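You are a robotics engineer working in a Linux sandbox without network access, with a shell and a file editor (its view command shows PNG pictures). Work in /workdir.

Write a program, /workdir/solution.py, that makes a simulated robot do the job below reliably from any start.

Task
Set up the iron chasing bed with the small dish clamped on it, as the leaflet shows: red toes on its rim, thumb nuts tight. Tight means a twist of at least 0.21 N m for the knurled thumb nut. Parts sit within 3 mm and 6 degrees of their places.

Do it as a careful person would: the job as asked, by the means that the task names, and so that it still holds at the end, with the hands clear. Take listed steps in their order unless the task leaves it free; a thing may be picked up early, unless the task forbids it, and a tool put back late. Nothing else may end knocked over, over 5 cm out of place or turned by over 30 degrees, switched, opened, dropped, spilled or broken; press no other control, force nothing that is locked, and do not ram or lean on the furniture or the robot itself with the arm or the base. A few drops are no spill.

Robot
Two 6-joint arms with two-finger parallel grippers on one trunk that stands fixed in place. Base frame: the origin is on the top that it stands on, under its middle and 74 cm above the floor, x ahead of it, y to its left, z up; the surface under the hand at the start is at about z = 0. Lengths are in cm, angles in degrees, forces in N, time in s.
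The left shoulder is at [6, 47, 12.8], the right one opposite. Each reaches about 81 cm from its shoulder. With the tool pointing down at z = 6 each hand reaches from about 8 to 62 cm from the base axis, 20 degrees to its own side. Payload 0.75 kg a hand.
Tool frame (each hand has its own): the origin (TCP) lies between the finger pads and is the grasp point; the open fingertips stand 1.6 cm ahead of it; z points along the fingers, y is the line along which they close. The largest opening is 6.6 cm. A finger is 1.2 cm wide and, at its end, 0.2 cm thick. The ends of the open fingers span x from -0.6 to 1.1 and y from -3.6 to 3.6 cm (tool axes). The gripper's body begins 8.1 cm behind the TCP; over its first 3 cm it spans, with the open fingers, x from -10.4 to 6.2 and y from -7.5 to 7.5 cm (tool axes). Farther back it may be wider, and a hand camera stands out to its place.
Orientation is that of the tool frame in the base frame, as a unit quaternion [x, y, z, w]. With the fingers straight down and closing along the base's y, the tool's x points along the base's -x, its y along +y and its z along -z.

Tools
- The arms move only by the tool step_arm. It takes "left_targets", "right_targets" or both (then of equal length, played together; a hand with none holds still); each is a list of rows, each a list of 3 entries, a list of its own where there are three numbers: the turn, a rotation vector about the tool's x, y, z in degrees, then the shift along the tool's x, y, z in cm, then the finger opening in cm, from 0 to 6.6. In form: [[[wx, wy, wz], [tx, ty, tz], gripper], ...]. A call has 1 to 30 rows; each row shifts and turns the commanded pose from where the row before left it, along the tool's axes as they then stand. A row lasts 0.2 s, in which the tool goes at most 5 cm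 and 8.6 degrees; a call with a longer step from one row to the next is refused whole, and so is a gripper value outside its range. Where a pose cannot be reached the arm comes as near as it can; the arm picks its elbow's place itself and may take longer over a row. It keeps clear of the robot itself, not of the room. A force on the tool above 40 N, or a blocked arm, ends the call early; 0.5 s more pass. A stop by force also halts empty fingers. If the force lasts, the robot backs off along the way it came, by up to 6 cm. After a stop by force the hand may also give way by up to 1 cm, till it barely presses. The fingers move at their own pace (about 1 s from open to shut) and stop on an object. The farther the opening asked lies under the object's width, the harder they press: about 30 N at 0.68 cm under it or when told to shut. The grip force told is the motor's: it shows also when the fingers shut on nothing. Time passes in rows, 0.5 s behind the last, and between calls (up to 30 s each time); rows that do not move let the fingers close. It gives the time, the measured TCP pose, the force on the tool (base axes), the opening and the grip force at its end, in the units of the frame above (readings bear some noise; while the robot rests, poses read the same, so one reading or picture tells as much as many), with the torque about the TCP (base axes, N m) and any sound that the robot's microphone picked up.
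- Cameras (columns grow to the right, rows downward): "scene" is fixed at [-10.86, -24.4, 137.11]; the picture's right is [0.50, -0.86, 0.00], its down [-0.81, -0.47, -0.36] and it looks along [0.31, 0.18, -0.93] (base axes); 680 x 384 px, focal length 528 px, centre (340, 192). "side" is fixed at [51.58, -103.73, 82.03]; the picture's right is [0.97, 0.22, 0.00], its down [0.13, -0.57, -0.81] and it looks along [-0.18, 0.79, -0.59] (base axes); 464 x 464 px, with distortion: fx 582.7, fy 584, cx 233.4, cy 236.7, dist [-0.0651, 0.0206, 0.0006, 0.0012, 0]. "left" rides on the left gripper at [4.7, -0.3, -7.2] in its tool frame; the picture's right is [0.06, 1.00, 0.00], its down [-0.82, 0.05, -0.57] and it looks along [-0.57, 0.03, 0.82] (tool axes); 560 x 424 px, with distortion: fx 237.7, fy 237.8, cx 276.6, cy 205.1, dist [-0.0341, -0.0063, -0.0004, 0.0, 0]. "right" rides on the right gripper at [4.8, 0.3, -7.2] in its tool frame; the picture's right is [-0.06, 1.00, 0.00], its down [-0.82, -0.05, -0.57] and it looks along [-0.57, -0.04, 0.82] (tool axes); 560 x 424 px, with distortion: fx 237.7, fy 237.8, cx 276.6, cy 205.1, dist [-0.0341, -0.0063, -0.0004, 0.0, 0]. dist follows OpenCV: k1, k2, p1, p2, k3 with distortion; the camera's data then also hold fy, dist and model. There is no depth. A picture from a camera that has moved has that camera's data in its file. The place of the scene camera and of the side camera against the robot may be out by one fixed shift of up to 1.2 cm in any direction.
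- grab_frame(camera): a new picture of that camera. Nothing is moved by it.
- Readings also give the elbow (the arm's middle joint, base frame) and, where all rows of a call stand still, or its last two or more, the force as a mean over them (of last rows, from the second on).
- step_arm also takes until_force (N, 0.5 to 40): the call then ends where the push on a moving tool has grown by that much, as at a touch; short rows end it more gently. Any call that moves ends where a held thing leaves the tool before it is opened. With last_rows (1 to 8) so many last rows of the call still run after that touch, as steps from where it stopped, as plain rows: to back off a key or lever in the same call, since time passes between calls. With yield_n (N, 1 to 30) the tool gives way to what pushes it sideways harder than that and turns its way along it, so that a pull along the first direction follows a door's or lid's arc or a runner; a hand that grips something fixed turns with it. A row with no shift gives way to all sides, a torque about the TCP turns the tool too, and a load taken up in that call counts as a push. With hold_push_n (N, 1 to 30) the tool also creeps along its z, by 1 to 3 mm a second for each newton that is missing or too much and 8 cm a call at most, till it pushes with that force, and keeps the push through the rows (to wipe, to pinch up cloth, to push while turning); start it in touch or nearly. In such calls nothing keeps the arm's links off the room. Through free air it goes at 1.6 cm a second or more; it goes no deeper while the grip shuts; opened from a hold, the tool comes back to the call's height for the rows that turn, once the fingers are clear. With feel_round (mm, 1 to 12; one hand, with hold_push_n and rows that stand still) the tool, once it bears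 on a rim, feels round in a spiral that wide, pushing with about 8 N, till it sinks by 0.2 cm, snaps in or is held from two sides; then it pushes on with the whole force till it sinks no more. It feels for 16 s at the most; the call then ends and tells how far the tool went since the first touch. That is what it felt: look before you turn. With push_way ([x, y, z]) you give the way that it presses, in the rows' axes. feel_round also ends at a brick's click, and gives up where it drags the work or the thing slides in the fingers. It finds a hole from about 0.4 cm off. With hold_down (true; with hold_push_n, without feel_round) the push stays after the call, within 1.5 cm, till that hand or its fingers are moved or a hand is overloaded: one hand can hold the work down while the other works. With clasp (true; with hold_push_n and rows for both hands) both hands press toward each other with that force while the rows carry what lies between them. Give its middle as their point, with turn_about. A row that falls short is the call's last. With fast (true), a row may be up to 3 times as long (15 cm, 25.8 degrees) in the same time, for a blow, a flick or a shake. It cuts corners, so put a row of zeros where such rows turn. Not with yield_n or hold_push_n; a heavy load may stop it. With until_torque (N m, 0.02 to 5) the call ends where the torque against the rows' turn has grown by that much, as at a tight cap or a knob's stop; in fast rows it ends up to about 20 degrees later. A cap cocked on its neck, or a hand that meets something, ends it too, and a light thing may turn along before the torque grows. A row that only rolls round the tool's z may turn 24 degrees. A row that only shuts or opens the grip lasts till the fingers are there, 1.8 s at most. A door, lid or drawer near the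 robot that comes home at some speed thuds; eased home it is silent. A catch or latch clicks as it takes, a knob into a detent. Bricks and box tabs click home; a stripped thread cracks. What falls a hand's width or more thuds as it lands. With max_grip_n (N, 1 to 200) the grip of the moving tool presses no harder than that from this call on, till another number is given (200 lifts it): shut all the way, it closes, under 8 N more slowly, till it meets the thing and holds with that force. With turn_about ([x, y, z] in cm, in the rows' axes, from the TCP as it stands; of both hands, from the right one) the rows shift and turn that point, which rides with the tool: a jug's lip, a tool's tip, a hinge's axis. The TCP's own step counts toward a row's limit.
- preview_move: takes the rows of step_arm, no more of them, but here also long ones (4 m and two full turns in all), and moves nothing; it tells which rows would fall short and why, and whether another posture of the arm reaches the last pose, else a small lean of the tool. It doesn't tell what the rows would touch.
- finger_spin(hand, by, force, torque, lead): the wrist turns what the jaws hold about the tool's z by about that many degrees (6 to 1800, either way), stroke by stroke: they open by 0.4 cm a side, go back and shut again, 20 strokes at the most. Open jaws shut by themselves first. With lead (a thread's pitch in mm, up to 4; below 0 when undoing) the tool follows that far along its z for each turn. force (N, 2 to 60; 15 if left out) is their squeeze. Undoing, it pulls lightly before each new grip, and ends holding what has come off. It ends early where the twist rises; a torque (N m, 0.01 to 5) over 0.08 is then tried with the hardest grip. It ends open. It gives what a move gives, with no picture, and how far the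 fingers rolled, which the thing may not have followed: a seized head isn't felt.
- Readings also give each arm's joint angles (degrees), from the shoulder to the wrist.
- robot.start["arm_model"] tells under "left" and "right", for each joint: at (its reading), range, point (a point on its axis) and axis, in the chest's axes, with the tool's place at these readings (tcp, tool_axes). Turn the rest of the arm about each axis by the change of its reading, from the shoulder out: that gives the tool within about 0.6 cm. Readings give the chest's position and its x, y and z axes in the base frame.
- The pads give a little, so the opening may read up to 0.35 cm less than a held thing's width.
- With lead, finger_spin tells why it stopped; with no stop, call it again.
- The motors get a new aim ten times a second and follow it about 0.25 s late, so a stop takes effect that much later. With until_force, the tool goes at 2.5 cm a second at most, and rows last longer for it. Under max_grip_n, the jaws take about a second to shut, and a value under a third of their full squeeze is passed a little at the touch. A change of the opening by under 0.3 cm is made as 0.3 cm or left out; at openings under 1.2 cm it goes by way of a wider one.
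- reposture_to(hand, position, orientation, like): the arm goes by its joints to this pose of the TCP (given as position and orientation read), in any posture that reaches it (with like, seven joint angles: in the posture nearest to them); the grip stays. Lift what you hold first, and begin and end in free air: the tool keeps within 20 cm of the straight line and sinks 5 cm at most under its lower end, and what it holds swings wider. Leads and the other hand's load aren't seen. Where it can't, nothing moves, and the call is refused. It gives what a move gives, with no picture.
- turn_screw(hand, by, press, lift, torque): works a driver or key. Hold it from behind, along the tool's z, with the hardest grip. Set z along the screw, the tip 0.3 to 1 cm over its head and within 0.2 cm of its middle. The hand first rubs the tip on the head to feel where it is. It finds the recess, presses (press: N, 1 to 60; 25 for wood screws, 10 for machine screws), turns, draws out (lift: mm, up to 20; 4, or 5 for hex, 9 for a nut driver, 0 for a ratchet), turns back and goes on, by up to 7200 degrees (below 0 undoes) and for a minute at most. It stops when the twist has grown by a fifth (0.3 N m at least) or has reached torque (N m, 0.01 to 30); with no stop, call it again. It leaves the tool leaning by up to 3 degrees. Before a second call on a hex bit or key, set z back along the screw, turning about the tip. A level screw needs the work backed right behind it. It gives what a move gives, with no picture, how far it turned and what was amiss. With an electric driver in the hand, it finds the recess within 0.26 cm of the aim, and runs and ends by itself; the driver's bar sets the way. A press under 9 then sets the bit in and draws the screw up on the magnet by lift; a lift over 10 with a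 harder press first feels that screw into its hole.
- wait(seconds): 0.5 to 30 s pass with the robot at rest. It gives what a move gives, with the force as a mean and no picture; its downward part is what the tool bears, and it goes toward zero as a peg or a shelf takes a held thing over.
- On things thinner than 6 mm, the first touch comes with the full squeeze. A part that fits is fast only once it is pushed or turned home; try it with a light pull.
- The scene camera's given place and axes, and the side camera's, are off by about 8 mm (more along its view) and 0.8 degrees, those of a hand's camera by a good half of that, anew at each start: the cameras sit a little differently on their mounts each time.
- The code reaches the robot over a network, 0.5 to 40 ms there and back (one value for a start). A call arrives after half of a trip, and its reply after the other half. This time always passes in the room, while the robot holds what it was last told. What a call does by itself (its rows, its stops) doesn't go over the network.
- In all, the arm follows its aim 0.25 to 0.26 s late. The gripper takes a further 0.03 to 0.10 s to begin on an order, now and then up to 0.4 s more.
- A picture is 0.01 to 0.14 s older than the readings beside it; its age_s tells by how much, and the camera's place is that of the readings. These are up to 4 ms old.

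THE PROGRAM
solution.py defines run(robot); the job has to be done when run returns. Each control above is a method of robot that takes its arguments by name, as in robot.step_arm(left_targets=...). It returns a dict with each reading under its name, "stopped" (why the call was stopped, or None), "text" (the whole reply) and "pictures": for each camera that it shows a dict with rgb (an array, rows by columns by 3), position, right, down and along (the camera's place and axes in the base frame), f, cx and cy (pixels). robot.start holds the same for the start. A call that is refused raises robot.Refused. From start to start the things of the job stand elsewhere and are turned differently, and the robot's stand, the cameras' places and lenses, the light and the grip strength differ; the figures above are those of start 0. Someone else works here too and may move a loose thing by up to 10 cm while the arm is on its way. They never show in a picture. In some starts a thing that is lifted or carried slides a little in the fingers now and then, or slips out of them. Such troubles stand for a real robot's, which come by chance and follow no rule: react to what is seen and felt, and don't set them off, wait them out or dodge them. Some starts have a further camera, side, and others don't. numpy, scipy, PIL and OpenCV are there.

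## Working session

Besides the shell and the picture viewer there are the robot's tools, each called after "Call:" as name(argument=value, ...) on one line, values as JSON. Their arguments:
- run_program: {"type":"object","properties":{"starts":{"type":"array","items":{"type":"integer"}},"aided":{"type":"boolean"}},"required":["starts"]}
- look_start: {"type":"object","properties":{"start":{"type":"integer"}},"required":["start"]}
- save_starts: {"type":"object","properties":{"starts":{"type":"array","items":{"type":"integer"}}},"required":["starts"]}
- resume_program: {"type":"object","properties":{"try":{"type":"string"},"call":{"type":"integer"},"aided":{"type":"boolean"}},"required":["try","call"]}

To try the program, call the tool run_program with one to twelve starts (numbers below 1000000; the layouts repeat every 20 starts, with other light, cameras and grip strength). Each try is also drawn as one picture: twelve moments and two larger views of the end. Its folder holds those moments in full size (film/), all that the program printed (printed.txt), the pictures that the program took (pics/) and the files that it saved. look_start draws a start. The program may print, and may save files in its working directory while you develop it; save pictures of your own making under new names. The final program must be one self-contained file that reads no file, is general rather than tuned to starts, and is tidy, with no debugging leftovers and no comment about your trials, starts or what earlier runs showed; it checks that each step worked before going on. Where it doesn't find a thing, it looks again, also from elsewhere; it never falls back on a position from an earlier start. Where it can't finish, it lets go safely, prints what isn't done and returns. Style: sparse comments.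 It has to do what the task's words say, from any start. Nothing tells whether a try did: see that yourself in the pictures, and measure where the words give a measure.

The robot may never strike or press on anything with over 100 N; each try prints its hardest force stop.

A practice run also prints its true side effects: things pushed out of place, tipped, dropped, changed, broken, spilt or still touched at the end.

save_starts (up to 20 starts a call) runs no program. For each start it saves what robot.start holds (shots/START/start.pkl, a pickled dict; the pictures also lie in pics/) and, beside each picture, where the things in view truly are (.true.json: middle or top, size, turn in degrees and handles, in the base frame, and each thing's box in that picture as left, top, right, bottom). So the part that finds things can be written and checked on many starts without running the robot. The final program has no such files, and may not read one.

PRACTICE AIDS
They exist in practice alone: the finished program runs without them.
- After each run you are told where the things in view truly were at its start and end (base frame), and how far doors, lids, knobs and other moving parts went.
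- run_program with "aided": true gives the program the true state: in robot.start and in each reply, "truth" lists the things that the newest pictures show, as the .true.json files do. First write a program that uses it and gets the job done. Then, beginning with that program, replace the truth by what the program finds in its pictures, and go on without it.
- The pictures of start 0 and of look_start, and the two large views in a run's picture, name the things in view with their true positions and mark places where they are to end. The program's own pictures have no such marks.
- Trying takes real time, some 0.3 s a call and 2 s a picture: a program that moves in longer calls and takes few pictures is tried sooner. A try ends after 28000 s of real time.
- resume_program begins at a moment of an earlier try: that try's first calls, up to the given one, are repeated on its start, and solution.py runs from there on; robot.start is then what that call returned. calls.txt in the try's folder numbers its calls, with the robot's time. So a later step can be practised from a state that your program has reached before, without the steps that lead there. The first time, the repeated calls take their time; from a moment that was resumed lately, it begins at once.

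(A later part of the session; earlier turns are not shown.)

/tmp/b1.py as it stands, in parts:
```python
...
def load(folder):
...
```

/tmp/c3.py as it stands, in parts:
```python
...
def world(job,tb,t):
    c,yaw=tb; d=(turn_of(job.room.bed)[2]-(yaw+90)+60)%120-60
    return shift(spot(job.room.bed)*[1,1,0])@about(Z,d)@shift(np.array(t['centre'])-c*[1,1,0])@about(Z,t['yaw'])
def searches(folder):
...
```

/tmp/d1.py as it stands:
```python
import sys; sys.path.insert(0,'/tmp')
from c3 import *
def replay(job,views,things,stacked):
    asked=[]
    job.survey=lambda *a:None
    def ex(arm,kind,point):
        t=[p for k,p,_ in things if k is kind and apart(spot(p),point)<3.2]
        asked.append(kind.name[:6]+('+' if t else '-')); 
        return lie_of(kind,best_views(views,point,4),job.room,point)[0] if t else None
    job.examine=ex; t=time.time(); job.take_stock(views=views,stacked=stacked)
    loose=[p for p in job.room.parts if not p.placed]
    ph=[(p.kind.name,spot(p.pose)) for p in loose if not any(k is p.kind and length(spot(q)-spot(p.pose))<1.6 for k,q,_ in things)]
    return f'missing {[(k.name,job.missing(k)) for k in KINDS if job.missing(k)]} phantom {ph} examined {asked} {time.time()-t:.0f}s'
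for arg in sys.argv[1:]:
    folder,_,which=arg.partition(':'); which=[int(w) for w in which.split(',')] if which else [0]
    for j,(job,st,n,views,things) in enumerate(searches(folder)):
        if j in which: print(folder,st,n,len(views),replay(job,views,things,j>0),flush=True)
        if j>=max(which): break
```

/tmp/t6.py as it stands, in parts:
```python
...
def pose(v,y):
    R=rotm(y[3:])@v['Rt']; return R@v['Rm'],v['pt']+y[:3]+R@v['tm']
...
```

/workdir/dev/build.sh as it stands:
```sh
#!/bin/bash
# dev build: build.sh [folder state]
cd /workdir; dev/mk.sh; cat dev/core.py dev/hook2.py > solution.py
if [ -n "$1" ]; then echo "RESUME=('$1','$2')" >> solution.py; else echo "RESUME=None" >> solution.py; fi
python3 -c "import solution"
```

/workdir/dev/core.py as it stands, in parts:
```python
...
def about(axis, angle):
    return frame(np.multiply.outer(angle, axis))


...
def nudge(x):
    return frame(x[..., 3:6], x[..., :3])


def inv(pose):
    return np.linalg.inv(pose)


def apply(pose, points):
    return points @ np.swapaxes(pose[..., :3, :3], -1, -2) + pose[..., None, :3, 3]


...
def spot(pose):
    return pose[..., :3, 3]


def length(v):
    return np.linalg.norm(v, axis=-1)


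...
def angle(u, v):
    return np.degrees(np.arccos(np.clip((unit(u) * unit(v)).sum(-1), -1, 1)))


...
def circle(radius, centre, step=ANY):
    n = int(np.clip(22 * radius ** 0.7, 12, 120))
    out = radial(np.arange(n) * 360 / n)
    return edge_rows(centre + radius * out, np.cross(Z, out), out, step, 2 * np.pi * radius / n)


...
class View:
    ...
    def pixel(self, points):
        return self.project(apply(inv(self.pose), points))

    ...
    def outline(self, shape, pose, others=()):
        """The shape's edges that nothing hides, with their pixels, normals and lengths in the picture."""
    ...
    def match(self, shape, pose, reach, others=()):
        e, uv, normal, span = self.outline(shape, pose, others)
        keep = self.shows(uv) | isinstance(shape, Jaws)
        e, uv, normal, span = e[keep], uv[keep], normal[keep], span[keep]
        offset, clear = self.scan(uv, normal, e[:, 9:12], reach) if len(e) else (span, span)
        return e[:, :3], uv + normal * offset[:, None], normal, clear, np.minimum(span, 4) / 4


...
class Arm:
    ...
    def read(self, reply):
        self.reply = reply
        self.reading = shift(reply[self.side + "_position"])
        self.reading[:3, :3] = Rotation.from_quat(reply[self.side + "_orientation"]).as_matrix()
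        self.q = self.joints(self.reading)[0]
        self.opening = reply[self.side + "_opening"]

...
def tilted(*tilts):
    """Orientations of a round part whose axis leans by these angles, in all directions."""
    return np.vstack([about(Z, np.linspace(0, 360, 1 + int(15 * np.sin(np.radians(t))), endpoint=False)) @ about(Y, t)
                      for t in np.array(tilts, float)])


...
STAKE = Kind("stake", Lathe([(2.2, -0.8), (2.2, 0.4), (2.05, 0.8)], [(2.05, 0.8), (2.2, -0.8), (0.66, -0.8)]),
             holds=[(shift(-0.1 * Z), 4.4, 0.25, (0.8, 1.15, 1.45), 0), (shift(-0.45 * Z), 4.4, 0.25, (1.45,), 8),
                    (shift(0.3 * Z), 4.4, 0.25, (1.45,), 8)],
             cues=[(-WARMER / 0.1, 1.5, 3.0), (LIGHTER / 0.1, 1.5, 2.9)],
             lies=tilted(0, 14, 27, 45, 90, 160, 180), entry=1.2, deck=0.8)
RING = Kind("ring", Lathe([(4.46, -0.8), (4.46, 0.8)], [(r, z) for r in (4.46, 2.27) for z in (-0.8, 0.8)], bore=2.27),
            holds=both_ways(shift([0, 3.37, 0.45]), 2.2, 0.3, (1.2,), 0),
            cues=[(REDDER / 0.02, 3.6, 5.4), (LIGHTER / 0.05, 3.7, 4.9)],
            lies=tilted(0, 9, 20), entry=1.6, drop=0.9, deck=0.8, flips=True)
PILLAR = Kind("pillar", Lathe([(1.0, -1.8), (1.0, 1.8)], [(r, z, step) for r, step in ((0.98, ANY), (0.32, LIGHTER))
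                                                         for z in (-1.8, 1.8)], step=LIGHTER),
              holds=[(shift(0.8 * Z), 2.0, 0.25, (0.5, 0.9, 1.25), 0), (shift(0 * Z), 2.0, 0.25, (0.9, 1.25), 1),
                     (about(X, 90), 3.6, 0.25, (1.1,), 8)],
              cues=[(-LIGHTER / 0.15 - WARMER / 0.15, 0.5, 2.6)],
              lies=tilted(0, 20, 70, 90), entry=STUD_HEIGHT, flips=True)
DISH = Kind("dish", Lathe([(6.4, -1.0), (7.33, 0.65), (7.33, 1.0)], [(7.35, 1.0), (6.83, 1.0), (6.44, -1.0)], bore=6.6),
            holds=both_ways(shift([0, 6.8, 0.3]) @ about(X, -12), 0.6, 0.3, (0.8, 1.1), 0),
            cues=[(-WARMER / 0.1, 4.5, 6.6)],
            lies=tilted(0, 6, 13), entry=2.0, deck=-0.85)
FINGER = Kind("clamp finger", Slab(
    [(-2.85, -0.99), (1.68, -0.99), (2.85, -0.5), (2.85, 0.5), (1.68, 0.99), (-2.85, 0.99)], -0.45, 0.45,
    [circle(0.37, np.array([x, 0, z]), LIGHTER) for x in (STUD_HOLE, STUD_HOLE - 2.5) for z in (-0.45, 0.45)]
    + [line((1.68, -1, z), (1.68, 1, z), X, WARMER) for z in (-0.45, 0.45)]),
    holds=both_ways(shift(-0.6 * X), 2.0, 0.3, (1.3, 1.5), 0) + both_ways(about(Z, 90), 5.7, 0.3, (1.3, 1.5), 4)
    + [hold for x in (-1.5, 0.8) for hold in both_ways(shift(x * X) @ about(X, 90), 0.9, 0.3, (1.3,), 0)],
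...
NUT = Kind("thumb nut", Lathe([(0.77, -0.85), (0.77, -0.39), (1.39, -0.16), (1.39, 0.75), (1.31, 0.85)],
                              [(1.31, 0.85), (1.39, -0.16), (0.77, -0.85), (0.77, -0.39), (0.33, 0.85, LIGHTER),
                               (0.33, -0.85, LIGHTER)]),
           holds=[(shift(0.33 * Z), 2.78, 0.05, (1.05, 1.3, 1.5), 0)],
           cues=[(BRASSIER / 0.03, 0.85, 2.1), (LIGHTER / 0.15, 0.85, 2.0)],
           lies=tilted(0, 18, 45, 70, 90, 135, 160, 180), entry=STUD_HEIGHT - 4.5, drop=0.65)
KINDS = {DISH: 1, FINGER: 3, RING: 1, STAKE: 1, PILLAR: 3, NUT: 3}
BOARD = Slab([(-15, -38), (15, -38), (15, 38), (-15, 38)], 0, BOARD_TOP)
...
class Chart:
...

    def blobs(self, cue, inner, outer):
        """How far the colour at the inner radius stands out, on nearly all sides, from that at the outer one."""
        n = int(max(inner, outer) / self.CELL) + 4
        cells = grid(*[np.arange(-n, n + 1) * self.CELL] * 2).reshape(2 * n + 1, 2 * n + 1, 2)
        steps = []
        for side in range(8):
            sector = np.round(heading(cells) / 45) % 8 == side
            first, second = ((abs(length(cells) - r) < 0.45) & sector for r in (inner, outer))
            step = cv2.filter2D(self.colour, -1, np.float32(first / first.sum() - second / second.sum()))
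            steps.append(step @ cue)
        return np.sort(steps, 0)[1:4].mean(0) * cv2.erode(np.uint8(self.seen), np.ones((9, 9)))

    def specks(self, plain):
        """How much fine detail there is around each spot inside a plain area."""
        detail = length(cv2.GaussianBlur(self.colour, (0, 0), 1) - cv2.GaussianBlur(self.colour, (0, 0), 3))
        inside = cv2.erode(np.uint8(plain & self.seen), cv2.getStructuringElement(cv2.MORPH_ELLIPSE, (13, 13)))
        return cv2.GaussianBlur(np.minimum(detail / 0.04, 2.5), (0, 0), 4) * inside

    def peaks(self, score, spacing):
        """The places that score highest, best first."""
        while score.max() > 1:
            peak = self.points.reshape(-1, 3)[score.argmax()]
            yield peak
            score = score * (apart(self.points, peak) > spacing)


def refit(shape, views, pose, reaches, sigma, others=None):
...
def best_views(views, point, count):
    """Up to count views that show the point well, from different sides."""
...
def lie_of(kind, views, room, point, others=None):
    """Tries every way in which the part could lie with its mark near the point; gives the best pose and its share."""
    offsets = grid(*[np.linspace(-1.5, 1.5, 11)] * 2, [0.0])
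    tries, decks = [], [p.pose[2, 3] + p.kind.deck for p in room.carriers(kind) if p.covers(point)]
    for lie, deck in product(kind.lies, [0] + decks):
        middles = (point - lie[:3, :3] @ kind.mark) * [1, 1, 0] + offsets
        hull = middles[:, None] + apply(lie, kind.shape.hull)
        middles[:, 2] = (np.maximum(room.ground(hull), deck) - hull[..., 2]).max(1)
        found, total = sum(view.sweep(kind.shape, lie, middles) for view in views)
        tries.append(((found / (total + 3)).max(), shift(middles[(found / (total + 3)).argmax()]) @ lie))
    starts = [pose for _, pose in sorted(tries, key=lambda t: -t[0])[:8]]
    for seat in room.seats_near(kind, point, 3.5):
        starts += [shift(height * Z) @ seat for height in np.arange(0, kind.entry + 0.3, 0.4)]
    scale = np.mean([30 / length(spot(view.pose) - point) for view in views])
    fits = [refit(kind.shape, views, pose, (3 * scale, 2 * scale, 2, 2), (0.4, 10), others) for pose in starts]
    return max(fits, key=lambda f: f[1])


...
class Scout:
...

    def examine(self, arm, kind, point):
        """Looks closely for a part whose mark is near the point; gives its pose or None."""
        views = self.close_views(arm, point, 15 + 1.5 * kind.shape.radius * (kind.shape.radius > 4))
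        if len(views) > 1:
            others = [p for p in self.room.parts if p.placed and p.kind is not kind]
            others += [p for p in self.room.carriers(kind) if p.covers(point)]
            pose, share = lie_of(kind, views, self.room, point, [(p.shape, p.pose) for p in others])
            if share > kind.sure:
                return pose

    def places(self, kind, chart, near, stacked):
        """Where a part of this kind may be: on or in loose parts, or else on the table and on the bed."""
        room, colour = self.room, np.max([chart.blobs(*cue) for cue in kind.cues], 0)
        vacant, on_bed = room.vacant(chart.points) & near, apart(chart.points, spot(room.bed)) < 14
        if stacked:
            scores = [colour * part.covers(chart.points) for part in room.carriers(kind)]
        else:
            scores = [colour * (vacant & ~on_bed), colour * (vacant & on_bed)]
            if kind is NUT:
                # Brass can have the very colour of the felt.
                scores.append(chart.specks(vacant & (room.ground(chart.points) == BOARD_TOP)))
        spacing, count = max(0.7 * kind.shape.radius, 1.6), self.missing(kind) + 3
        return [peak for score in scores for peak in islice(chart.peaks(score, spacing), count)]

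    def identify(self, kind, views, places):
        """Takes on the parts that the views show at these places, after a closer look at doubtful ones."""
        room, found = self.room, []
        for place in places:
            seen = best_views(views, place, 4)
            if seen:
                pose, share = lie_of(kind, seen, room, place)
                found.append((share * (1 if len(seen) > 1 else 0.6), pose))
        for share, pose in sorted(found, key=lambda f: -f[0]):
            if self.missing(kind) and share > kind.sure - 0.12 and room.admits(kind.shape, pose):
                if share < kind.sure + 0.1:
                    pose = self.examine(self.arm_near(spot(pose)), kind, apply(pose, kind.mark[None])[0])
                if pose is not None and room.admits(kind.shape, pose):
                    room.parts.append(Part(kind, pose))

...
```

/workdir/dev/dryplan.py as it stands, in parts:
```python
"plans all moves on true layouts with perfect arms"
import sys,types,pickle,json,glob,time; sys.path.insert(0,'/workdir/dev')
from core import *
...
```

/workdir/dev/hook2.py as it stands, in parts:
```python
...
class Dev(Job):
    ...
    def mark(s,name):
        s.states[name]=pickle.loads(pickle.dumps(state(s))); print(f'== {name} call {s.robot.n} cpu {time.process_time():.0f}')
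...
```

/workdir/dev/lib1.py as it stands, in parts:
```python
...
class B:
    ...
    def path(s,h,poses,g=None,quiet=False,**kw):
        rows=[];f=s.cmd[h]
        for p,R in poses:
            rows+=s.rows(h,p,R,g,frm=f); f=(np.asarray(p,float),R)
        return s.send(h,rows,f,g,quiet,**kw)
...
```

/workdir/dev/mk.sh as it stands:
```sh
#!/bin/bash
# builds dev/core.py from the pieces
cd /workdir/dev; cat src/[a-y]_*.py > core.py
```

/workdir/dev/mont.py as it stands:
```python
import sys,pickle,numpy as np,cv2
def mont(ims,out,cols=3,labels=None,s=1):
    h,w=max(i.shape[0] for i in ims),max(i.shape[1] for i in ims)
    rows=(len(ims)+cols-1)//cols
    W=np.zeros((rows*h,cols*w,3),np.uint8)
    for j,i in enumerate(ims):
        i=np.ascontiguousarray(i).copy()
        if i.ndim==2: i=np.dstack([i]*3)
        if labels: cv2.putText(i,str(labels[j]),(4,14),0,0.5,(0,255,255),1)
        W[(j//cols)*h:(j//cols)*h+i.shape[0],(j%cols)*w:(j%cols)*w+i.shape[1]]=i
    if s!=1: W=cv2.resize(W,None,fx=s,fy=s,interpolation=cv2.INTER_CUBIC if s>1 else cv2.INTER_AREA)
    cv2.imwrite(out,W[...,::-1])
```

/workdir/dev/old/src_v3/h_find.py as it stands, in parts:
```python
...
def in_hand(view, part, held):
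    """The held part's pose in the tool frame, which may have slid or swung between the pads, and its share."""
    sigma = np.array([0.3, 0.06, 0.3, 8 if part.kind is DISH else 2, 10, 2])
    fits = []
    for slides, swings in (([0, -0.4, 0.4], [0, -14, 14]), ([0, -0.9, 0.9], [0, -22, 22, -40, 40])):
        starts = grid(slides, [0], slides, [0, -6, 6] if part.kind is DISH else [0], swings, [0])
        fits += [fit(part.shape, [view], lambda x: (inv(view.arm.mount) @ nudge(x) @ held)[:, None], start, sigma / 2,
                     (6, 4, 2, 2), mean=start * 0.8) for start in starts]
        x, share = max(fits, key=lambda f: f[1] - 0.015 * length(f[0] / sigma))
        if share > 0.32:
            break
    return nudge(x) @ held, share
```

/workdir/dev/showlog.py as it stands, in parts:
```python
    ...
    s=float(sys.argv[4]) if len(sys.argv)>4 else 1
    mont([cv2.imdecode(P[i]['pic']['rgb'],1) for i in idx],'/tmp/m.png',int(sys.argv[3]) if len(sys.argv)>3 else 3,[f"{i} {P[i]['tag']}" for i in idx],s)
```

```bash
cd /workdir; (OMP_NUM_THREADS=1 timeout 570 python3 /tmp/d1.py 027_start352:0,4,5,6,7 027_start353:0,1,2,3,4,5 027_start356 027_start355 026_start348 > /tmp/o1 2>&1 &  OMP_NUM_THREADS=1 timeout 570 python3 /tmp/d1.py 027_start361:0,4,5,6,7,8 027_start351 027_start354 027_start357 027_start358 027_start359 027_start360 027_start362 > /tmp/o2 2>&1; wait); cat /tmp/o1 /tmp/o2 | cut -c1-260; head -9 runs/027_start361/log.txt | cut -c1-150
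```

```text
027_start352 0 73 29 missing [] phantom [] examined [] 17s
027_start352 4 418 3 missing [('clamp finger', 3), ('thumb nut', 3)] phantom [] examined ['pillar-', 'thumb -', 'thumb -', 'thumb -', 'thumb -', 'thumb -', 'thumb -', 'thumb -'] 9s
027_start352 4 433 15 missing [] phantom [] examined ['pillar-', 'pillar-', 'pillar-'] 14s
027_start352 4 500 19 missing [] phantom [] examined [] 15s
027_start352 4 597 58 missing [] phantom [] examined [] 17s
027_start353 0 70 28 missing [] phantom [] examined ['pillar+'] 13s
027_start353 0 126 22 missing [] phantom [] examined ['stake-'] 20s
027_start353 0 204 12 missing [] phantom [] examined ['pillar+'] 17s
027_start353 0 252 4 missing [('clamp finger', 3), ('ring', 1), ('stake', 1), ('pillar', 1), ('thumb nut', 3)] phantom [] examined ['dish+', 'stake-', 'stake-', 'pillar+', 'pillar+', 'pillar+', 'pillar-', 'thumb -', 'thumb -', 'thumb -', 'thumb -'] 8s
027_start353 0 270 17 missing [('pillar', 1)] phantom [('stake', array([17.01, 45.85,  3.07]))] examined ['pillar-', 'pillar-'] 19s
027_start353 0 340 18 missing [] phantom [] examined ['stake-'] 19s
027_start356 0 71 31 missing [] phantom [] examined ['stake+', 'thumb +', 'thumb +', 'thumb -', 'thumb -', 'thumb +'] 15s
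027_start355 0 72 30 missing [] phantom [] examined ['clamp +'] 12s
026_start348 0 73 28 missing [('thumb nut', 1)] phantom [] examined ['thumb -', 'thumb -', 'thumb -', 'thumb -'] 13s
027_start361 0 72 28 missing [] phantom [] examined ['pillar+'] 16s
027_start361 11 765 19 missing [('thumb nut', 1)] phantom [] examined ['thumb -'] 7s
027_start361 11 840 4 missing [] phantom [] examined ['thumb -', 'thumb -', 'thumb +'] 5s
027_start361 11 882 14 missing [('thumb nut', 1)] phantom [] examined ['thumb -', 'thumb -'] 7s
027_start361 11 941 4 missing [] phantom [] examined ['thumb -', 'thumb +'] 4s
027_start361 11 969 15 missing [] phantom [] examined [] 6s
027_start351 0 72 29 missing [] phantom [] examined ['clamp +'] 16s
027_start354 0 72 29 missing [] phantom [] examined [] 13s
027_start357 0 70 30 missing [] phantom [] examined [] 16s
027_start358 0 70 29 missing [] phantom [] examined ['stake+'] 15s
027_start359 0 73 30 missing [] phantom [] examined [] 15s
027_start360 0 71 30 missing [] phantom [] examined [] 15s
027_start362 0 75 29 missing [] phantom [] examined [] 15s
  38 fit_mount 0.91
  38 calibrate left 0.59 [ 0.74  0.63 -0.1  -5.17 -0.2   0.71] [30.6  1.8  2.8]
  68 fit_mount 0.92
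  68 calibrate right 0.62 [-0.34 -0.32  0.38 -1.18 -1.53 -2.6 ] [30.6  1.8  2.8]
  105 lie_of pillar [27.46 28.28  2.34] sh 0.06 T[-3.53  1.33 -0.46] tilt 70/0
  111 lie_of pillar [27.64 27.88  2.63] sh 0.05 T[-3.35  0.93 -0.17] tilt 68/0
  117 lie_of pillar [27.63 27.9   2.6 ] sh 0.07 T[-3.36  0.96 -0.2 ] tilt 66/0
  117 take_stock missing [('pillar', 1)] cpu 21
== 0 call 117 cpu 21
```

```bash
cd /workdir; cat > /tmp/d2.py <<'E'
import sys; sys.path.insert(0,'/tmp'); sys.path.insert(0,'/workdir/dev')
exec(open('/tmp/d1.py').read().split('for arg in')[0])
from mont import mont
import core
_l=core.lie_of; ims=[]; labels=[]
for folder,which,kind in(('027_start353',4,STAKE),('027_start361',4,NUT),('027_start361',6,NUT),('026_start348',0,NUT)):
    for j,(job,st,n,views,things) in enumerate(searches(folder)):
        if j==which: break
    print(folder,n,[(spot(p),t) for k,p,t in things if k is kind])
    def l(k,vs,room,point,*a):
        o=_l(k,vs,room,point,*a)
        if k is kind: print('  ',point,len(vs),spot(o[0]),round(angle(o[0][:3,2],Z)),round(o[1],2))
        return o
    core.lie_of=l; print(replay(job,views,things,False))
    if kind is NUT:
        for k,p,t in things:
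            if k is NUT and not any(length(spot(q.pose)-spot(p))<1.5 for q in job.room.parts):
                vs=best_views(views,spot(p),4); o=_l(NUT,vs,job.room,spot(p)); print('  at truth',spot(o[0]),o[1],[round(length(spot(v.pose)-spot(p))) for v in vs])
                for v in vs:
                    u=v.pixel(spot(p)[None])[0].astype(int); im=np.pad(np.uint8(v.image),((40,40),(40,40),(0,0))); ims.append(im[u[1]:u[1]+80,u[0]:u[0]+80])
                ims+=[0*ims[0]]*(-len(ims)%4)
mont(ims,'/tmp/m.png',4,s=3)
E
python3 /tmp/d2.py
```

```text
027_start353 270 [(array([39.68, -9.98,  2.5 ]), 159)]
   [44.4  46.2   2.23] 3 [43.65 45.79  3.05] 48 0.19
   [44.6  44.6   2.24] 3 [43.65 45.78  3.05] 48 0.2
   [18.6  47.    2.22] 2 [17.01 45.85  3.07] 97 0.54
   [43.    9.2   2.33] 4 [44.43  8.16  3.28] 40 0.16
   [42.4   9.2   2.41] 4 [41.96  7.56  3.89] 46 0.11
missing [('pillar', 1)] phantom [('stake', array([17.01, 45.85,  3.07]))] examined ['pillar-', 'pillar-'] 15s
027_start361 765 [(array([ 26.29, -24.96,   1.9 ]), 180)]
   [37.4  0.2  5.7] 4 [39.71  2.15  8.25] 2 0.59
   [37.4   4.2   5.64] 4 [39.7   2.16  8.23] 2 0.58
   [36.6  -1.2   5.47] 4 [37.67  0.02  5.69] 129 0.33
   [36.6   5.6   5.44] 4 [37.35  4.59  6.02] 123 0.34
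   [32.8  15.4   2.55] 4 [32.13 15.64  3.05] 51 0.23
   [35.   15.    2.53] 4 [35.25 15.21  3.2 ] 50 0.22
   [36.6  14.4   2.54] 4 [35.22 15.19  3.16] 50 0.22
   [31.2  15.6   2.53] 4 [32.58 15.62  3.06] 51 0.21
missing [('thumb nut', 1)] phantom [] examined ['thumb -'] 6s
  at truth [ 26.32 -24.96   1.73] 0.6012781989977912 [23, 26, 28, 44]
027_start361 882 [(array([ 26.29, -24.96,   1.9 ]), 180)]
   [17.2   6.    2.05] 3 [18.46  5.31  2.6 ] 135 0.22
   [45.    6.8   2.23] 3 [43.62  7.76  3.26] 51 0.3
   [17.4   7.6   2.09] 3 [19.02  7.12  2.59] 137 0.22
   [37.2 -0.4  5.5] 3 [37.48  0.16  5.94] 125 0.38
   [37.2   4.8   5.46] 1 [37.16  4.56  5.75] 43 0.35
   [26.4   6.6   5.66] 3 [27.    9.51  8.17] 3 0.54
   [29.6  8.6  5.7] 2 [27.01  9.49  8.14] 1 0.55
   [37.   14.2   2.54] 4 [38.45 13.63  3.05] 46 0.21
   [35.   15.    2.53] 4 [34.4  15.37  3.08] 46 0.21
   [38.4  13.4   2.55] 4 [38.44 13.64  3.05] 46 0.22
   [42.6   9.    2.58] 2 [42.34  9.82  3.08] 49 0.37
missing [('thumb nut', 1)] phantom [] examined ['thumb -', 'thumb -'] 7s
  at truth [ 26.34 -24.97   1.89] 0.60416686283046 [28, 32]
026_start348 73 [(array([ 16.88, -34.85,   1.  ]), 13), (array([ 22.4 , -14.93,   1.9 ]), 0), (array([ 24.56, -31.32,   1.9 ]), 0)]
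   [ 17.2  -35.     1.42] 3 [ 16.89 -34.9    0.98] 16 0.59
   [ 25.   -31.4    2.27] 2 [ 24.68 -31.48   1.73] 1 0.58
   [20.8  41.    2.13] 2 [21.83 41.55  2.25] 89 0.31
   [44.   34.8   2.21] 3 [42.41 36.34  2.35] 97 0.25
   [25.6  41.    2.16] 3 [24.04 40.68  2.08] 11 0.27
   [ 45.2  -12.2    2.15] 4 [ 46.62 -10.91   2.  ] 49 0.22
   [ 25.8  -32.     2.22] 2 [ 24.69 -31.48   1.73] 1 0.58
   [44.4   4.    2.46] 4 [43.87  2.38  3.43] 91 0.25
   [ 24.4  -31.2    2.28] 2 [ 24.68 -31.48   1.73] 1 0.58
   [44.4  34.8   2.14] 3 [44.01 36.42  2.49] 77 0.27
missing [('thumb nut', 1)] phantom [] examined ['thumb -', 'thumb -', 'thumb -', 'thumb -'] 13s
  at truth [ 22.45 -14.93   1.98] 0.6098400164227098 [27, 29, 34, 36]
```

View /tmp/m.png

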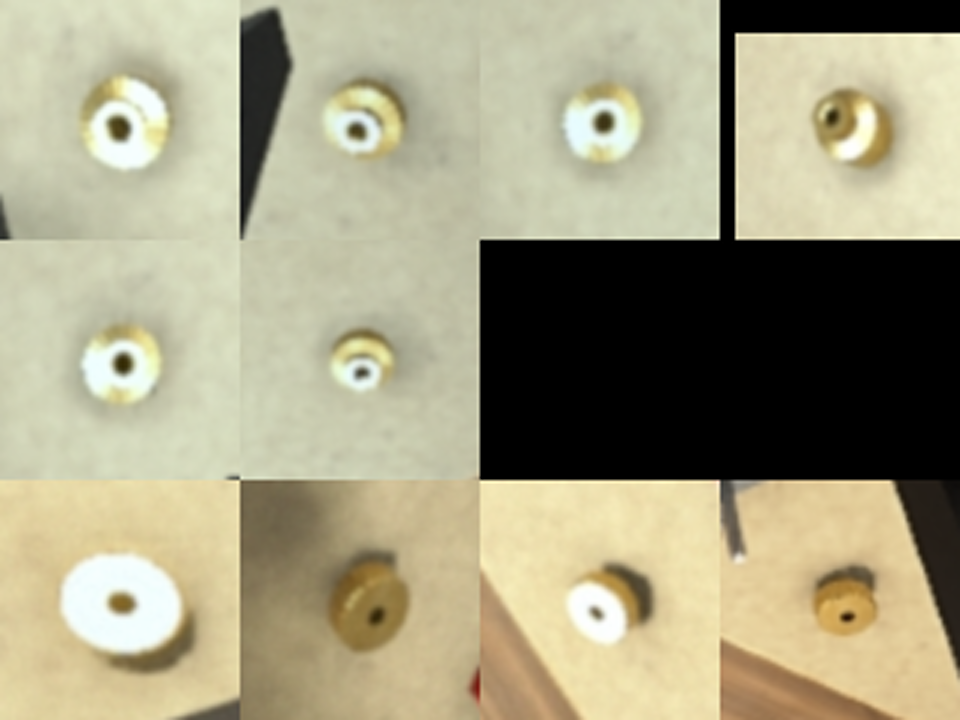

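```bash
cd /workdir; python3 - <<'E'
def sub(f,a,b):
    p='dev/src/'+f; s=open(p).read(); assert s.count(a)==1,(f,a); open(p,'w').write(s.replace(a,b))
sub('f_parts.py','KINDS = {DISH: 1, FINGER: 3, RING: 1, STAKE: 1, PILLAR: 3, NUT: 3}','KINDS = {DISH: 1, FINGER: 3, RING: 1, PILLAR: 3, STAKE: 1, NUT: 3}')
sub('h_find.py','''    def blobs(self, cue, inner, outer):
        """How far the colour at the inner radius stands out, on nearly all sides, from that at the outer one."""''','''    def blobs(self, tone, inner, outer):
        """How far the tone at the inner radius stands out, on nearly all sides, from that at the outer one."""''')
sub('h_find.py','''            step = cv2.filter2D(self.colour, -1, np.float32(first / first.sum() - second / second.sum()))
            steps.append(step @ cue)
''','''            steps.append(cv2.filter2D(np.float32(tone), -1, np.float32(first / first.sum() - second / second.sum())))
''')
sub('h_find.py','''        """How much fine detail there is around each spot inside a plain area."""''','''        """How far each spot inside a plain area stands out by its fine detail."""''')
sub('h_find.py','''        return cv2.GaussianBlur(np.minimum(detail / 0.04, 2.5), (0, 0), 4) * inside
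''','''        return self.blobs(np.minimum(detail, 0.1) / 0.015, 0.9, 2.8) * inside
''')
sub('h_find.py','while score.max() > 1:','while score.max() > 0.6:')
sub('j_scout.py','''        room, colour = self.room, np.max([chart.blobs(*cue) for cue in kind.cues], 0)
''','''        room, colour = self.room, np.max([chart.blobs(chart.colour @ cue, *radii) for cue, *radii in kind.cues], 0)
''')
sub('j_scout.py','chart.specks(vacant & (room','chart.specks(vacant & ~on_bed & (room')
E
dev/mk.sh; awk 'length>120' dev/core.py
(OMP_NUM_THREADS=1 timeout 570 python3 /tmp/d1.py 027_start352:0,5,6,7 027_start353:0,1,2,4,5 027_start356:0,1,2,3 027_start355:0,3,4,5 026_start348:0,1,2 > /tmp/o1 2>&1 &  OMP_NUM_THREADS=1 timeout 570 python3 /tmp/d1.py 027_start361:0,4,5,6,7,8 027_start351 027_start354 027_start357 027_start358 027_start359 027_start360 027_start362 026_start340 026_start341 026_start342 026_start343 026_start344 026_start345 026_start346 026_start347 026_start349 026_start350 > /tmp/o2 2>&1; wait); cat /tmp/o1 /tmp/o2 | cut -c1-260
```

```text
027_start352 0 73 29 missing [] phantom [] examined [] 17s
027_start352 4 433 15 missing [] phantom [] examined ['pillar-', 'pillar-', 'pillar-'] 15s
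027_start352 4 500 19 missing [] phantom [] examined [] 16s
027_start352 4 597 58 missing [] phantom [] examined [] 20s
027_start353 0 70 28 missing [] phantom [] examined ['pillar+'] 15s
027_start353 0 126 22 missing [] phantom [] examined ['stake-'] 23s
027_start353 0 204 12 missing [] phantom [] examined ['pillar+'] 20s
027_start353 0 270 17 missing [] phantom [] examined [] 22s
027_start353 0 340 18 missing [] phantom [] examined ['stake-', 'stake-'] 22s
027_start356 0 71 31 missing [] phantom [] examined ['stake+', 'thumb +', 'thumb +', 'thumb -', 'thumb +'] 18s
027_start356 1 190 3 missing [('dish', 1), ('clamp finger', 2), ('pillar', 1), ('thumb nut', 2)] phantom [] examined ['pillar-', 'pillar-', 'pillar-', 'pillar-', 'thumb +', 'thumb -', 'thumb -', 'thumb -', 'thumb -', 'thumb -'] 12s
027_start356 1 207 16 missing [] phantom [] examined ['pillar+', 'thumb -', 'thumb -', 'thumb -', 'thumb -', 'thumb +'] 15s
027_start356 3 356 3 missing [('dish', 1), ('clamp finger', 3), ('thumb nut', 3)] phantom [] examined ['clamp -', 'pillar+', 'pillar+', 'thumb -', 'thumb -', 'thumb -', 'thumb -', 'thumb -', 'thumb -'] 5s
027_start355 0 72 30 missing [] phantom [] examined ['clamp +'] 16s
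027_start355 7 548 3 missing [('thumb nut', 3)] phantom [] examined ['clamp +', 'clamp +', 'thumb -', 'thumb -', 'thumb -', 'thumb -', 'thumb -', 'thumb -', 'thumb -', 'thumb -'] 10s
027_start355 9 657 4 missing [('thumb nut', 1)] phantom [] examined ['thumb -', 'thumb -', 'thumb -', 'thumb -', 'thumb -'] 8s
027_start355 9 687 15 missing [] phantom [] examined [] 10s
026_start348 0 73 28 missing [] phantom [] examined [] 16s
026_start348 4 258 4 missing [('dish', 1), ('clamp finger', 2), ('thumb nut', 3)] phantom [] examined ['thumb -', 'thumb -', 'thumb -', 'thumb -', 'thumb -'] 9s
026_start348 4 294 15 missing [] phantom [] examined [] 12s
027_start361 0 72 28 missing [] phantom [] examined ['pillar+'] 17s
027_start361 11 765 19 missing [] phantom [] examined [] 8s
027_start361 11 840 4 missing [] phantom [] examined ['thumb +'] 6s
027_start361 11 882 14 missing [] phantom [] examined [] 6s
027_start361 11 941 4 missing [] phantom [] examined [] 5s
027_start361 11 969 15 missing [] phantom [] examined [] 7s
027_start351 0 72 29 missing [] phantom [] examined ['clamp +'] 18s
027_start354 0 72 29 missing [] phantom [] examined [] 15s
027_start357 0 70 30 missing [] phantom [] examined [] 15s
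027_start358 0 70 29 missing [] phantom [] examined ['stake+'] 17s
027_start359 0 73 30 missing [] phantom [] examined [] 15s
027_start360 0 71 30 missing [] phantom [] examined [] 19s
027_start362 0 75 29 missing [] phantom [] examined [] 16s
026_start340 0 71 30 missing [] phantom [] examined ['clamp +'] 17s
026_start341 0 73 29 missing [] phantom [] examined [] 18s
026_start342 0 72 30 missing [] phantom [] examined [] 16s
026_start343 0 71 30 missing [] phantom [] examined [] 15s
026_start344 0 70 29 missing [] phantom [] examined ['pillar+'] 15s
026_start345 0 72 30 missing [] phantom [] examined [] 17s
026_start346 0 71 30 missing [] phantom [] examined [] 17s
026_start347 0 72 30 missing [] phantom [] examined [] 17s
026_start349 0 70 29 missing [] phantom [] examined ['stake+', 'thumb +'] 17s
026_start350 0 72 29 missing [] phantom [] examined ['stake+'] 16s
```

```bash
cd /workdir; python3 - <<'E'
import glob,re,numpy as np,collections
T=collections.defaultdict(list);F=collections.defaultdict(list)
for f in glob.glob('runs/02[2467]_*/log.txt'):
    for l in open(f):
        m=re.match(r'\s+(\d+) lie_of (.*?) \[(.*?)\] sh (\S+) T\[(.*?)\] tilt (\d+)/(\d+)',l)
        if m:
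            d=np.linalg.norm(np.float64(m[5].split())); (T if d<1 else F)[m[2]].append((float(m[4]),f[5:17],int(m[1]),round(d,1),int(m[6]),int(m[7])))
for k in T:
    print(k,len(T[k]),'true low',[(t[0],t[5]) for t in sorted(T[k])[:10]]); print('   false high',len(F[k]),[t for t in sorted(F[k])[::-1] if t[1][-3:] not in('360','340')][:9])
E
```

```text
stake 67 true low [(0.4, 21), (0.42, 30), (0.48, 0), (0.48, 0), (0.48, 0), (0.49, 0), (0.49, 22), (0.49, 22), (0.49, 0), (0.49, 0)]
   false high 14 [(0.65, '024_start328', 122, np.float64(8.3), 1, 0), (0.44, '022_start308', 112, np.float64(8.3), 1, 0), (0.29, '027_start353', 201, np.float64(6.8), 49, 159), (0.28, '027_start353', 601, np.float64(6.9), 48, 159), (0.28, '027_start353', 536, np.float64(7.2), 49, 159), (0.28, '027_start353', 267, np.float64(6.8), 48, 159), (0.24, '027_start353', 657, np.float64(53.2), 51, 159), (0.2, '027_start353', 337, np.float64(6.6), 41, 159), (0.18, '027_start353', 474, np.float64(6.7), 15, 159)]
ring 65 true low [(0.49, 0), (0.5, 0), (0.51, 0), (0.51, 0), (0.53, 0), (0.53, 0), (0.55, 0), (0.55, 0), (0.55, 0), (0.56, 14)]
   false high 2 [(0.61, '022_start308', 138, np.float64(6.3), 1, 0), (0.56, '024_start338', 181, np.float64(3.5), 1, 0)]
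pillar 224 true low [(0.39, 90), (0.42, 90), (0.45, 90), (0.45, 0), (0.48, 90), (0.48, 90), (0.49, 90), (0.51, 90), (0.51, 90), (0.52, 0)]
   false high 24 [(0.71, '024_start328', 307, np.float64(10.4), 0, 0), (0.26, '027_start352', 879, np.float64(39.4), 82, 0), (0.24, '027_start352', 1055, np.float64(10.6), 78, 180), (0.23, '027_start352', 801, np.float64(8.9), 78, 180), (0.23, '027_start352', 575, np.float64(12.6), 84, 180), (0.22, '027_start352', 587, np.float64(11.1), 97, 0), (0.21, '027_start356', 443, np.float64(4.5), 78, 0), (0.21, '027_start352', 581, np.float64(9.3), 78, 180), (0.2, '027_start359', 275, np.float64(8.9), 73, 0)]
dish 51 true low [(0.31, 25), (0.31, 25), (0.53, 0), (0.58, 0), (0.58, 11), (0.59, 0), (0.6, 0), (0.6, 0), (0.61, 15), (0.61, 0)]
   false high 4 [(0.67, '024_start338', 360, np.float64(11.1), 2, 0), (0.32, '027_start357', 346, np.float64(1.4), 15, 25), (0.3, '027_start357', 407, np.float64(1.3), 15, 25), (0.3, '027_start357', 378, np.float64(1.1), 14, 25)]
clamp finger 212 true low [(0.47, 24), (0.51, 90), (0.51, 90), (0.51, 90), (0.53, 25), (0.53, 90), (0.53, 90), (0.54, 16), (0.54, 90), (0.54, 90)]
   false high 3 [(0.77, '024_start338', 522, np.float64(3.5), 1, 0), (0.13, '026_start349', 536, np.float64(9.1), 91, 0), (0.07, '027_start358', 389, np.float64(4.0), 31, 0)]
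thumb nut 234 true low [(0.38, 90), (0.39, 90), (0.41, 90), (0.46, 90), (0.46, 90), (0.46, 0), (0.49, 90), (0.49, 90), (0.49, 0), (0.51, 0)]
   false high 76 [(0.61, '024_start328', 634, np.float64(3.1), 5, 13), (0.36, '027_start361', 1039, np.float64(11.6), 88, 0), (0.35, '027_start355', 740, np.float64(25.7), 90, 0), (0.35, '027_start355', 684, np.float64(11.4), 95, 0), (0.35, '026_start342', 672, np.float64(23.8), 91, 180), (0.34, '027_start355', 752, np.float64(18.8), 94, 0), (0.34, '026_start348', 350, np.float64(30.1), 71, 0), (0.33, '027_start355', 1150, np.float64(10.6), 88, 0), (0.33, '026_start350', 630, np.float64(7.4), 89, 0)]
```

```bash
cd /workdir; grep -n "INJECTED DROP of dish" -A26 runs/027_start357/log.txt | cut -c1-170
cat > /tmp/d3.py <<'E'
import sys; sys.path.insert(0,'/tmp'); sys.path.insert(0,'/workdir/dev')
from c3 import *
from mont import mont
L,job,state,view=load('027_start357'); P=L['pics']; state('5'); room=job.room; tb=L['states']['0']['tb']
idx=[i for i,p in enumerate(P) if 335<p['n']<440 and p['tag'].endswith('examine')]; ims=[]
others=[(p.shape,p.pose) for p in room.parts if p.placed]
for a,b in zip(idx[::2],idx[1::2]):
    T=[t for t in P[b]['truth'] if 'dish' in t['name']][0]; w=spot(world(job,tb,T)); vs=[view(a),view(b)]; print(P[b]['n'],w,T['tilt'])
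    for lies in(tilted(0,6,13),tilted(0,6,13,22),np.vstack([tilted(0,6,13),about(Z,np.arange(0,360,30.))@about(Y,22.)])):
        DISH.lies=lies; pose,sh=lie_of(DISH,vs,room,w+[0.5,-0.5,0],others); print('  ',spot(pose)-w,round(angle(pose[:3,2],Z)),round(sh,2))
    im=np.uint8(vs[0].image).copy()
    for q in vs[0].outline(DISH.shape,inv(vs[0].pose)@pose)[1]: cv2.circle(im,tuple(np.int32(q).tolist()),1,(255,0,0),-1)
    ims.append(im)
mont(ims[:4],'/tmp/m.png',2)
E
python3 /tmp/d3.py
```

```text
106:INJECTED DROP of dish at [33.7 12.7 13.6]
107-  330 check_bed [37.41  8.6   2.8 ] [  0.    0.  -25.4]
108-  340 take_stock missing [] cpu 49
109-  346 lie_of dish [42.57 14.48  5.08] sh 0.32 T[-0.38 -0.38 -1.32] tilt 15/25
110-  346 choose dish left cost 0.8 final True open 2.2 tilt 8->13 from [42.57 14.48  5.08] to [37.41  8.6   5.4 ] q [-61.  31.  86.   9.  53.  20.]
111-  350 refit sh 0.10 d [ 0.21  0.08 -0.19]
112-the dish has moved
113-  357 check_bed [37.41  8.6   2.8 ] [  0.    0.  -25.4]
114-  372 lie_of dish [42.62 14.83  5.53] sh 0.31 T[-0.34 -0.04 -0.87] tilt 15/25
115-  372 take_stock missing [] cpu 55
116-  378 lie_of dish [42.68 14.87  5.29] sh 0.30 T[-0.27  0.   -1.11] tilt 14/25
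117-  378 choose dish left cost 0.7 final True open 2.2 tilt 8->13 from [42.68 14.87  5.29] to [37.41  8.6   5.4 ] q [-61.  31.  86.   9.  53.  20.]
118-  382 refit sh 0.15 d [ 0.14 -0.03  0.06]
119-the dish has moved
120-  389 check_bed [37.41  8.6   2.8 ] [  0.    0.  -25.4]
121-  407 lie_of dish [42.96 15.08  5.1 ] sh 0.30 T[ 0.01  0.22 -1.3 ] tilt 15/25
122-  407 take_stock missing [] cpu 61
123-  413 lie_of dish [42.67 14.81  5.45] sh 0.31 T[-0.28 -0.06 -0.95] tilt 16/25
124-  413 choose dish left cost 0.8 final True open 2.2 tilt 9->13 from [42.67 14.81  5.45] to [37.41  8.6   5.4 ] q [-61.  31.  86.   9.  53.  20.]
125-  417 refit sh 0.20 d [ 0.15 -0.1   0.05]
126-  423 pick held 0.56 F 31.6
127-  426 in_hand sh 0.51 d [-0.03 -0.3   0.37] [5.6 9.2 0.7] op 0.44 T[ 0.05 -0.16  0.09] tilt 12/12
128-  426 refit sh 0.36 d [-0.03 -0.03 -0.02]
129-  427 slide miss [ 0.03 -0.16 -0.04] z 10.14
130-  428 slide miss [ 0.   -0.21  0.01] z 8.75
131-  429 settle miss [-0.04  0.02 -0.03]
132-  430 slide miss [-0.1   0.02 -0.1 ] z 7.44
346 [42.95 14.86  6.4 ] 25
   [ 0.15 -0.   -1.38] 14 0.28
   [ 0.16 -0.09 -0.36] 23 0.37
   [ 0.16 -0.09 -0.36] 23 0.37
372 [42.95 14.86  6.4 ] 25
   [-0.16 -0.09 -1.04] 17 0.35
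   [ 0.31  0.2  -0.34] 23 0.42
   [ 0.31  0.2  -0.34] 23 0.42
378 [42.95 14.86  6.4 ] 25
   [-0.14  0.05 -1.14] 16 0.31
   [ 0.01 -0.    0.  ] 25 0.59
   [ 0.01 -0.    0.  ] 25 0.59
407 [42.95 14.86  6.4 ] 25
   [ 0.09  0.26 -1.13] 17 0.35
   [ 0.09  0.26 -1.13] 17 0.35
   [-0.15 -0.41 -0.38] 22 0.35
413 [42.95 14.86  6.4 ] 25
   [-0.14 -0.09 -1.06] 17 0.34
   [ 0.33  0.18 -0.38] 23 0.41
   [ 0.33  0.18 -0.38] 23 0.41
```

View /tmp/m.png

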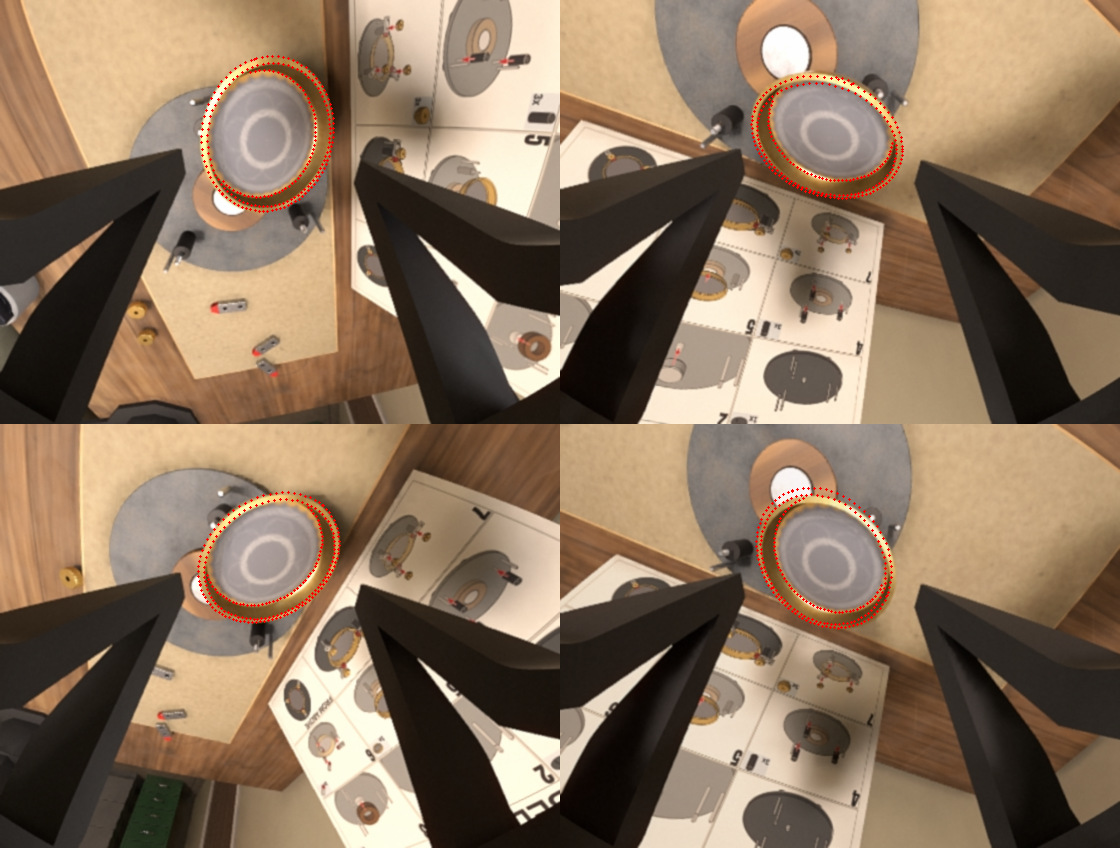

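```bash
cd /workdir; python3 - <<'E'
def sub(f,a,b):
    p='dev/src/'+f; s=open(p).read(); assert s.count(a)==1,(f,a); open(p,'w').write(s.replace(a,b))
sub('f_parts.py','lies=tilted(0, 6, 13), entry=2.0','lies=tilted(0, 6, 13, 23), entry=2.0')
sub('h_find.py','''    fits = [refit(kind.shape, views, pose, (3 * scale, 2 * scale, 2, 2), (0.4, 10), others) for pose in starts]
    return max(fits, key=lambda f: f[1])
''','''    fits = []
    # A wide part's rims are easily taken for each other, so a middling fit of one is shaken and tried again.
    for jolts in np.random.default_rng(0).normal(size=(3, 14, 6)) * [0.3, 0.3, 0.5, 4, 4, 0]:
        fits += [refit(kind.shape, views, pose, (3 * scale, 2 * scale, 2, 2), (0.4, 10), others) for pose in starts]
        pose, share = max(fits, key=lambda f: f[1])
        if kind.shape.radius < 4 or not 0.25 < share < 0.5:
            break
        starts = pose @ nudge(jolts)
    return pose, share
''')
sub('j_scout.py','def examine(self, arm, kind, point):','def examine(self, arm, kind, point, margin=0.0):')
sub('j_scout.py','''            if share > kind.sure:
                return pose''','''            if share > kind.sure + margin:
                return pose''')
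sub('j_scout.py','kind, apply(pose, kind.mark[None])[0])','kind, apply(pose, kind.mark[None])[0], 0.03)')
E
dev/mk.sh; awk 'length>120' dev/core.py; sed -i 's/for lies in(.*/for lies in(DISH.lies,):/' /tmp/d3.py; python3 /tmp/d3.py; sed -i 's/def ex(arm,kind,point):/def ex(arm,kind,point,m=0):/' /tmp/d1.py; (OMP_NUM_THREADS=1 python3 /tmp/d1.py 027_start357:0,2,3 027_start352:0,5 027_start353:0,4 027_start356 > /tmp/o1 2>&1 & OMP_NUM_THREADS=1 python3 /tmp/d1.py 026_start340 026_start341 026_start342 026_start343 026_start344 026_start345 026_start346 026_start347 >/tmp/o2 2>&1; wait); cat /tmp/o1 /tmp/o2 | cut -c1-200
```

```text
346 [42.95 14.86  6.4 ] 25
   [-0.04 -0.09  0.05] 26 0.58
372 [42.95 14.86  6.4 ] 25
   [-0.01 -0.03  0.04] 26 0.65
378 [42.95 14.86  6.4 ] 25
   [ 0.01 -0.01  0.02] 25 0.61
407 [42.95 14.86  6.4 ] 25
   [ 0.04  0.01 -0.  ] 25 0.65
413 [42.95 14.86  6.4 ] 25
   [-0.   -0.05  0.01] 26 0.66
027_start357 0 70 30 missing [] phantom [] examined [] 15s
027_start357 5 334 3 missing [('clamp finger', 2), ('thumb nut', 3)] phantom [] examined ['clamp +', 'thumb -', 'thumb -', 'thumb -', 'thumb -', 'thumb -', 'thumb -', 'thumb -', 'thumb -', 'thumb -', 
027_start357 5 360 3 missing [('clamp finger', 2), ('thumb nut', 2)] phantom [] examined ['clamp +', 'thumb -', 'thumb -', 'thumb -', 'thumb -', 'thumb -', 'thumb +', 'thumb -', 'thumb -', 'thumb -', 
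027_start352 0 73 29 missing [] phantom [] examined [] 16s
027_start352 4 433 15 missing [] phantom [] examined ['pillar-', 'pillar-', 'pillar-'] 15s
027_start353 0 70 28 missing [] phantom [] examined ['pillar+'] 15s
027_start353 0 270 17 missing [] phantom [] examined [] 23s
027_start356 0 71 31 missing [] phantom [] examined ['stake+', 'thumb +', 'thumb +', 'thumb -', 'thumb +'] 18s
026_start340 0 71 30 missing [] phantom [] examined ['clamp +'] 17s
026_start341 0 73 29 missing [] phantom [] examined [] 18s
026_start342 0 72 30 missing [] phantom [] examined [] 16s
026_start343 0 71 30 missing [] phantom [] examined [] 15s
026_start344 0 70 29 missing [] phantom [] examined ['pillar+'] 15s
026_start345 0 72 30 missing [] phantom [] examined [] 17s
026_start346 0 71 30 missing [] phantom [] examined [] 16s
026_start347 0 72 30 missing [] phantom [] examined [] 16s
```

```bash
cd /workdir; sed -n 6,13p runs/027_start353/log.txt | cut -c1-120; sed -n 112,130p runs/027_start353/calls.txt | cut -c1-140; dev/build.sh 027_start353 0; sed -i 's/DROPS=4/DROPS=0/' solution.py
```

```text
== 0 call 99 cpu 20
  107 lie_of stake [ 36.39 -19.03   1.88] sh 0.68 T[0.32 0.05 0.08] tilt 1/0
  107 choose stake right cost 3.3 final True open 6.0 tilt 23->23 from [ 36.39 -19.03   1.88] to [28.9  12.53  3.6 ] q [
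  111 refit sh 0.43 d [ 0.02  0.07 -0.04]
  118 pick held 4.31 F 32.8
   # 121 ['heard: thud']
INJECTED DROP of stake at [ 37.5 -10.4  14.7]
  135 take_stock missing [('stake', 1)] cpu 26
112 193.5 s step_arm
113 194.8 s step_arm
114 196.1 s step_arm
115 198.0 s step_arm
116 199.4 s step_arm
117 201.3 s step_arm
118 203.4 s step_arm
119 203.5 s preview_move
120 206.4 s step_arm
121 207.5 s step_arm
122 209.7 s step_arm
123 211.6 s step_arm
124 211.7 s preview_move
125 214.0 s step_arm
126 214.0 s grab_frame
127 214.1 s preview_move
128 216.5 s step_arm
129 216.5 s grab_frame
130 216.6 s preview_move
```

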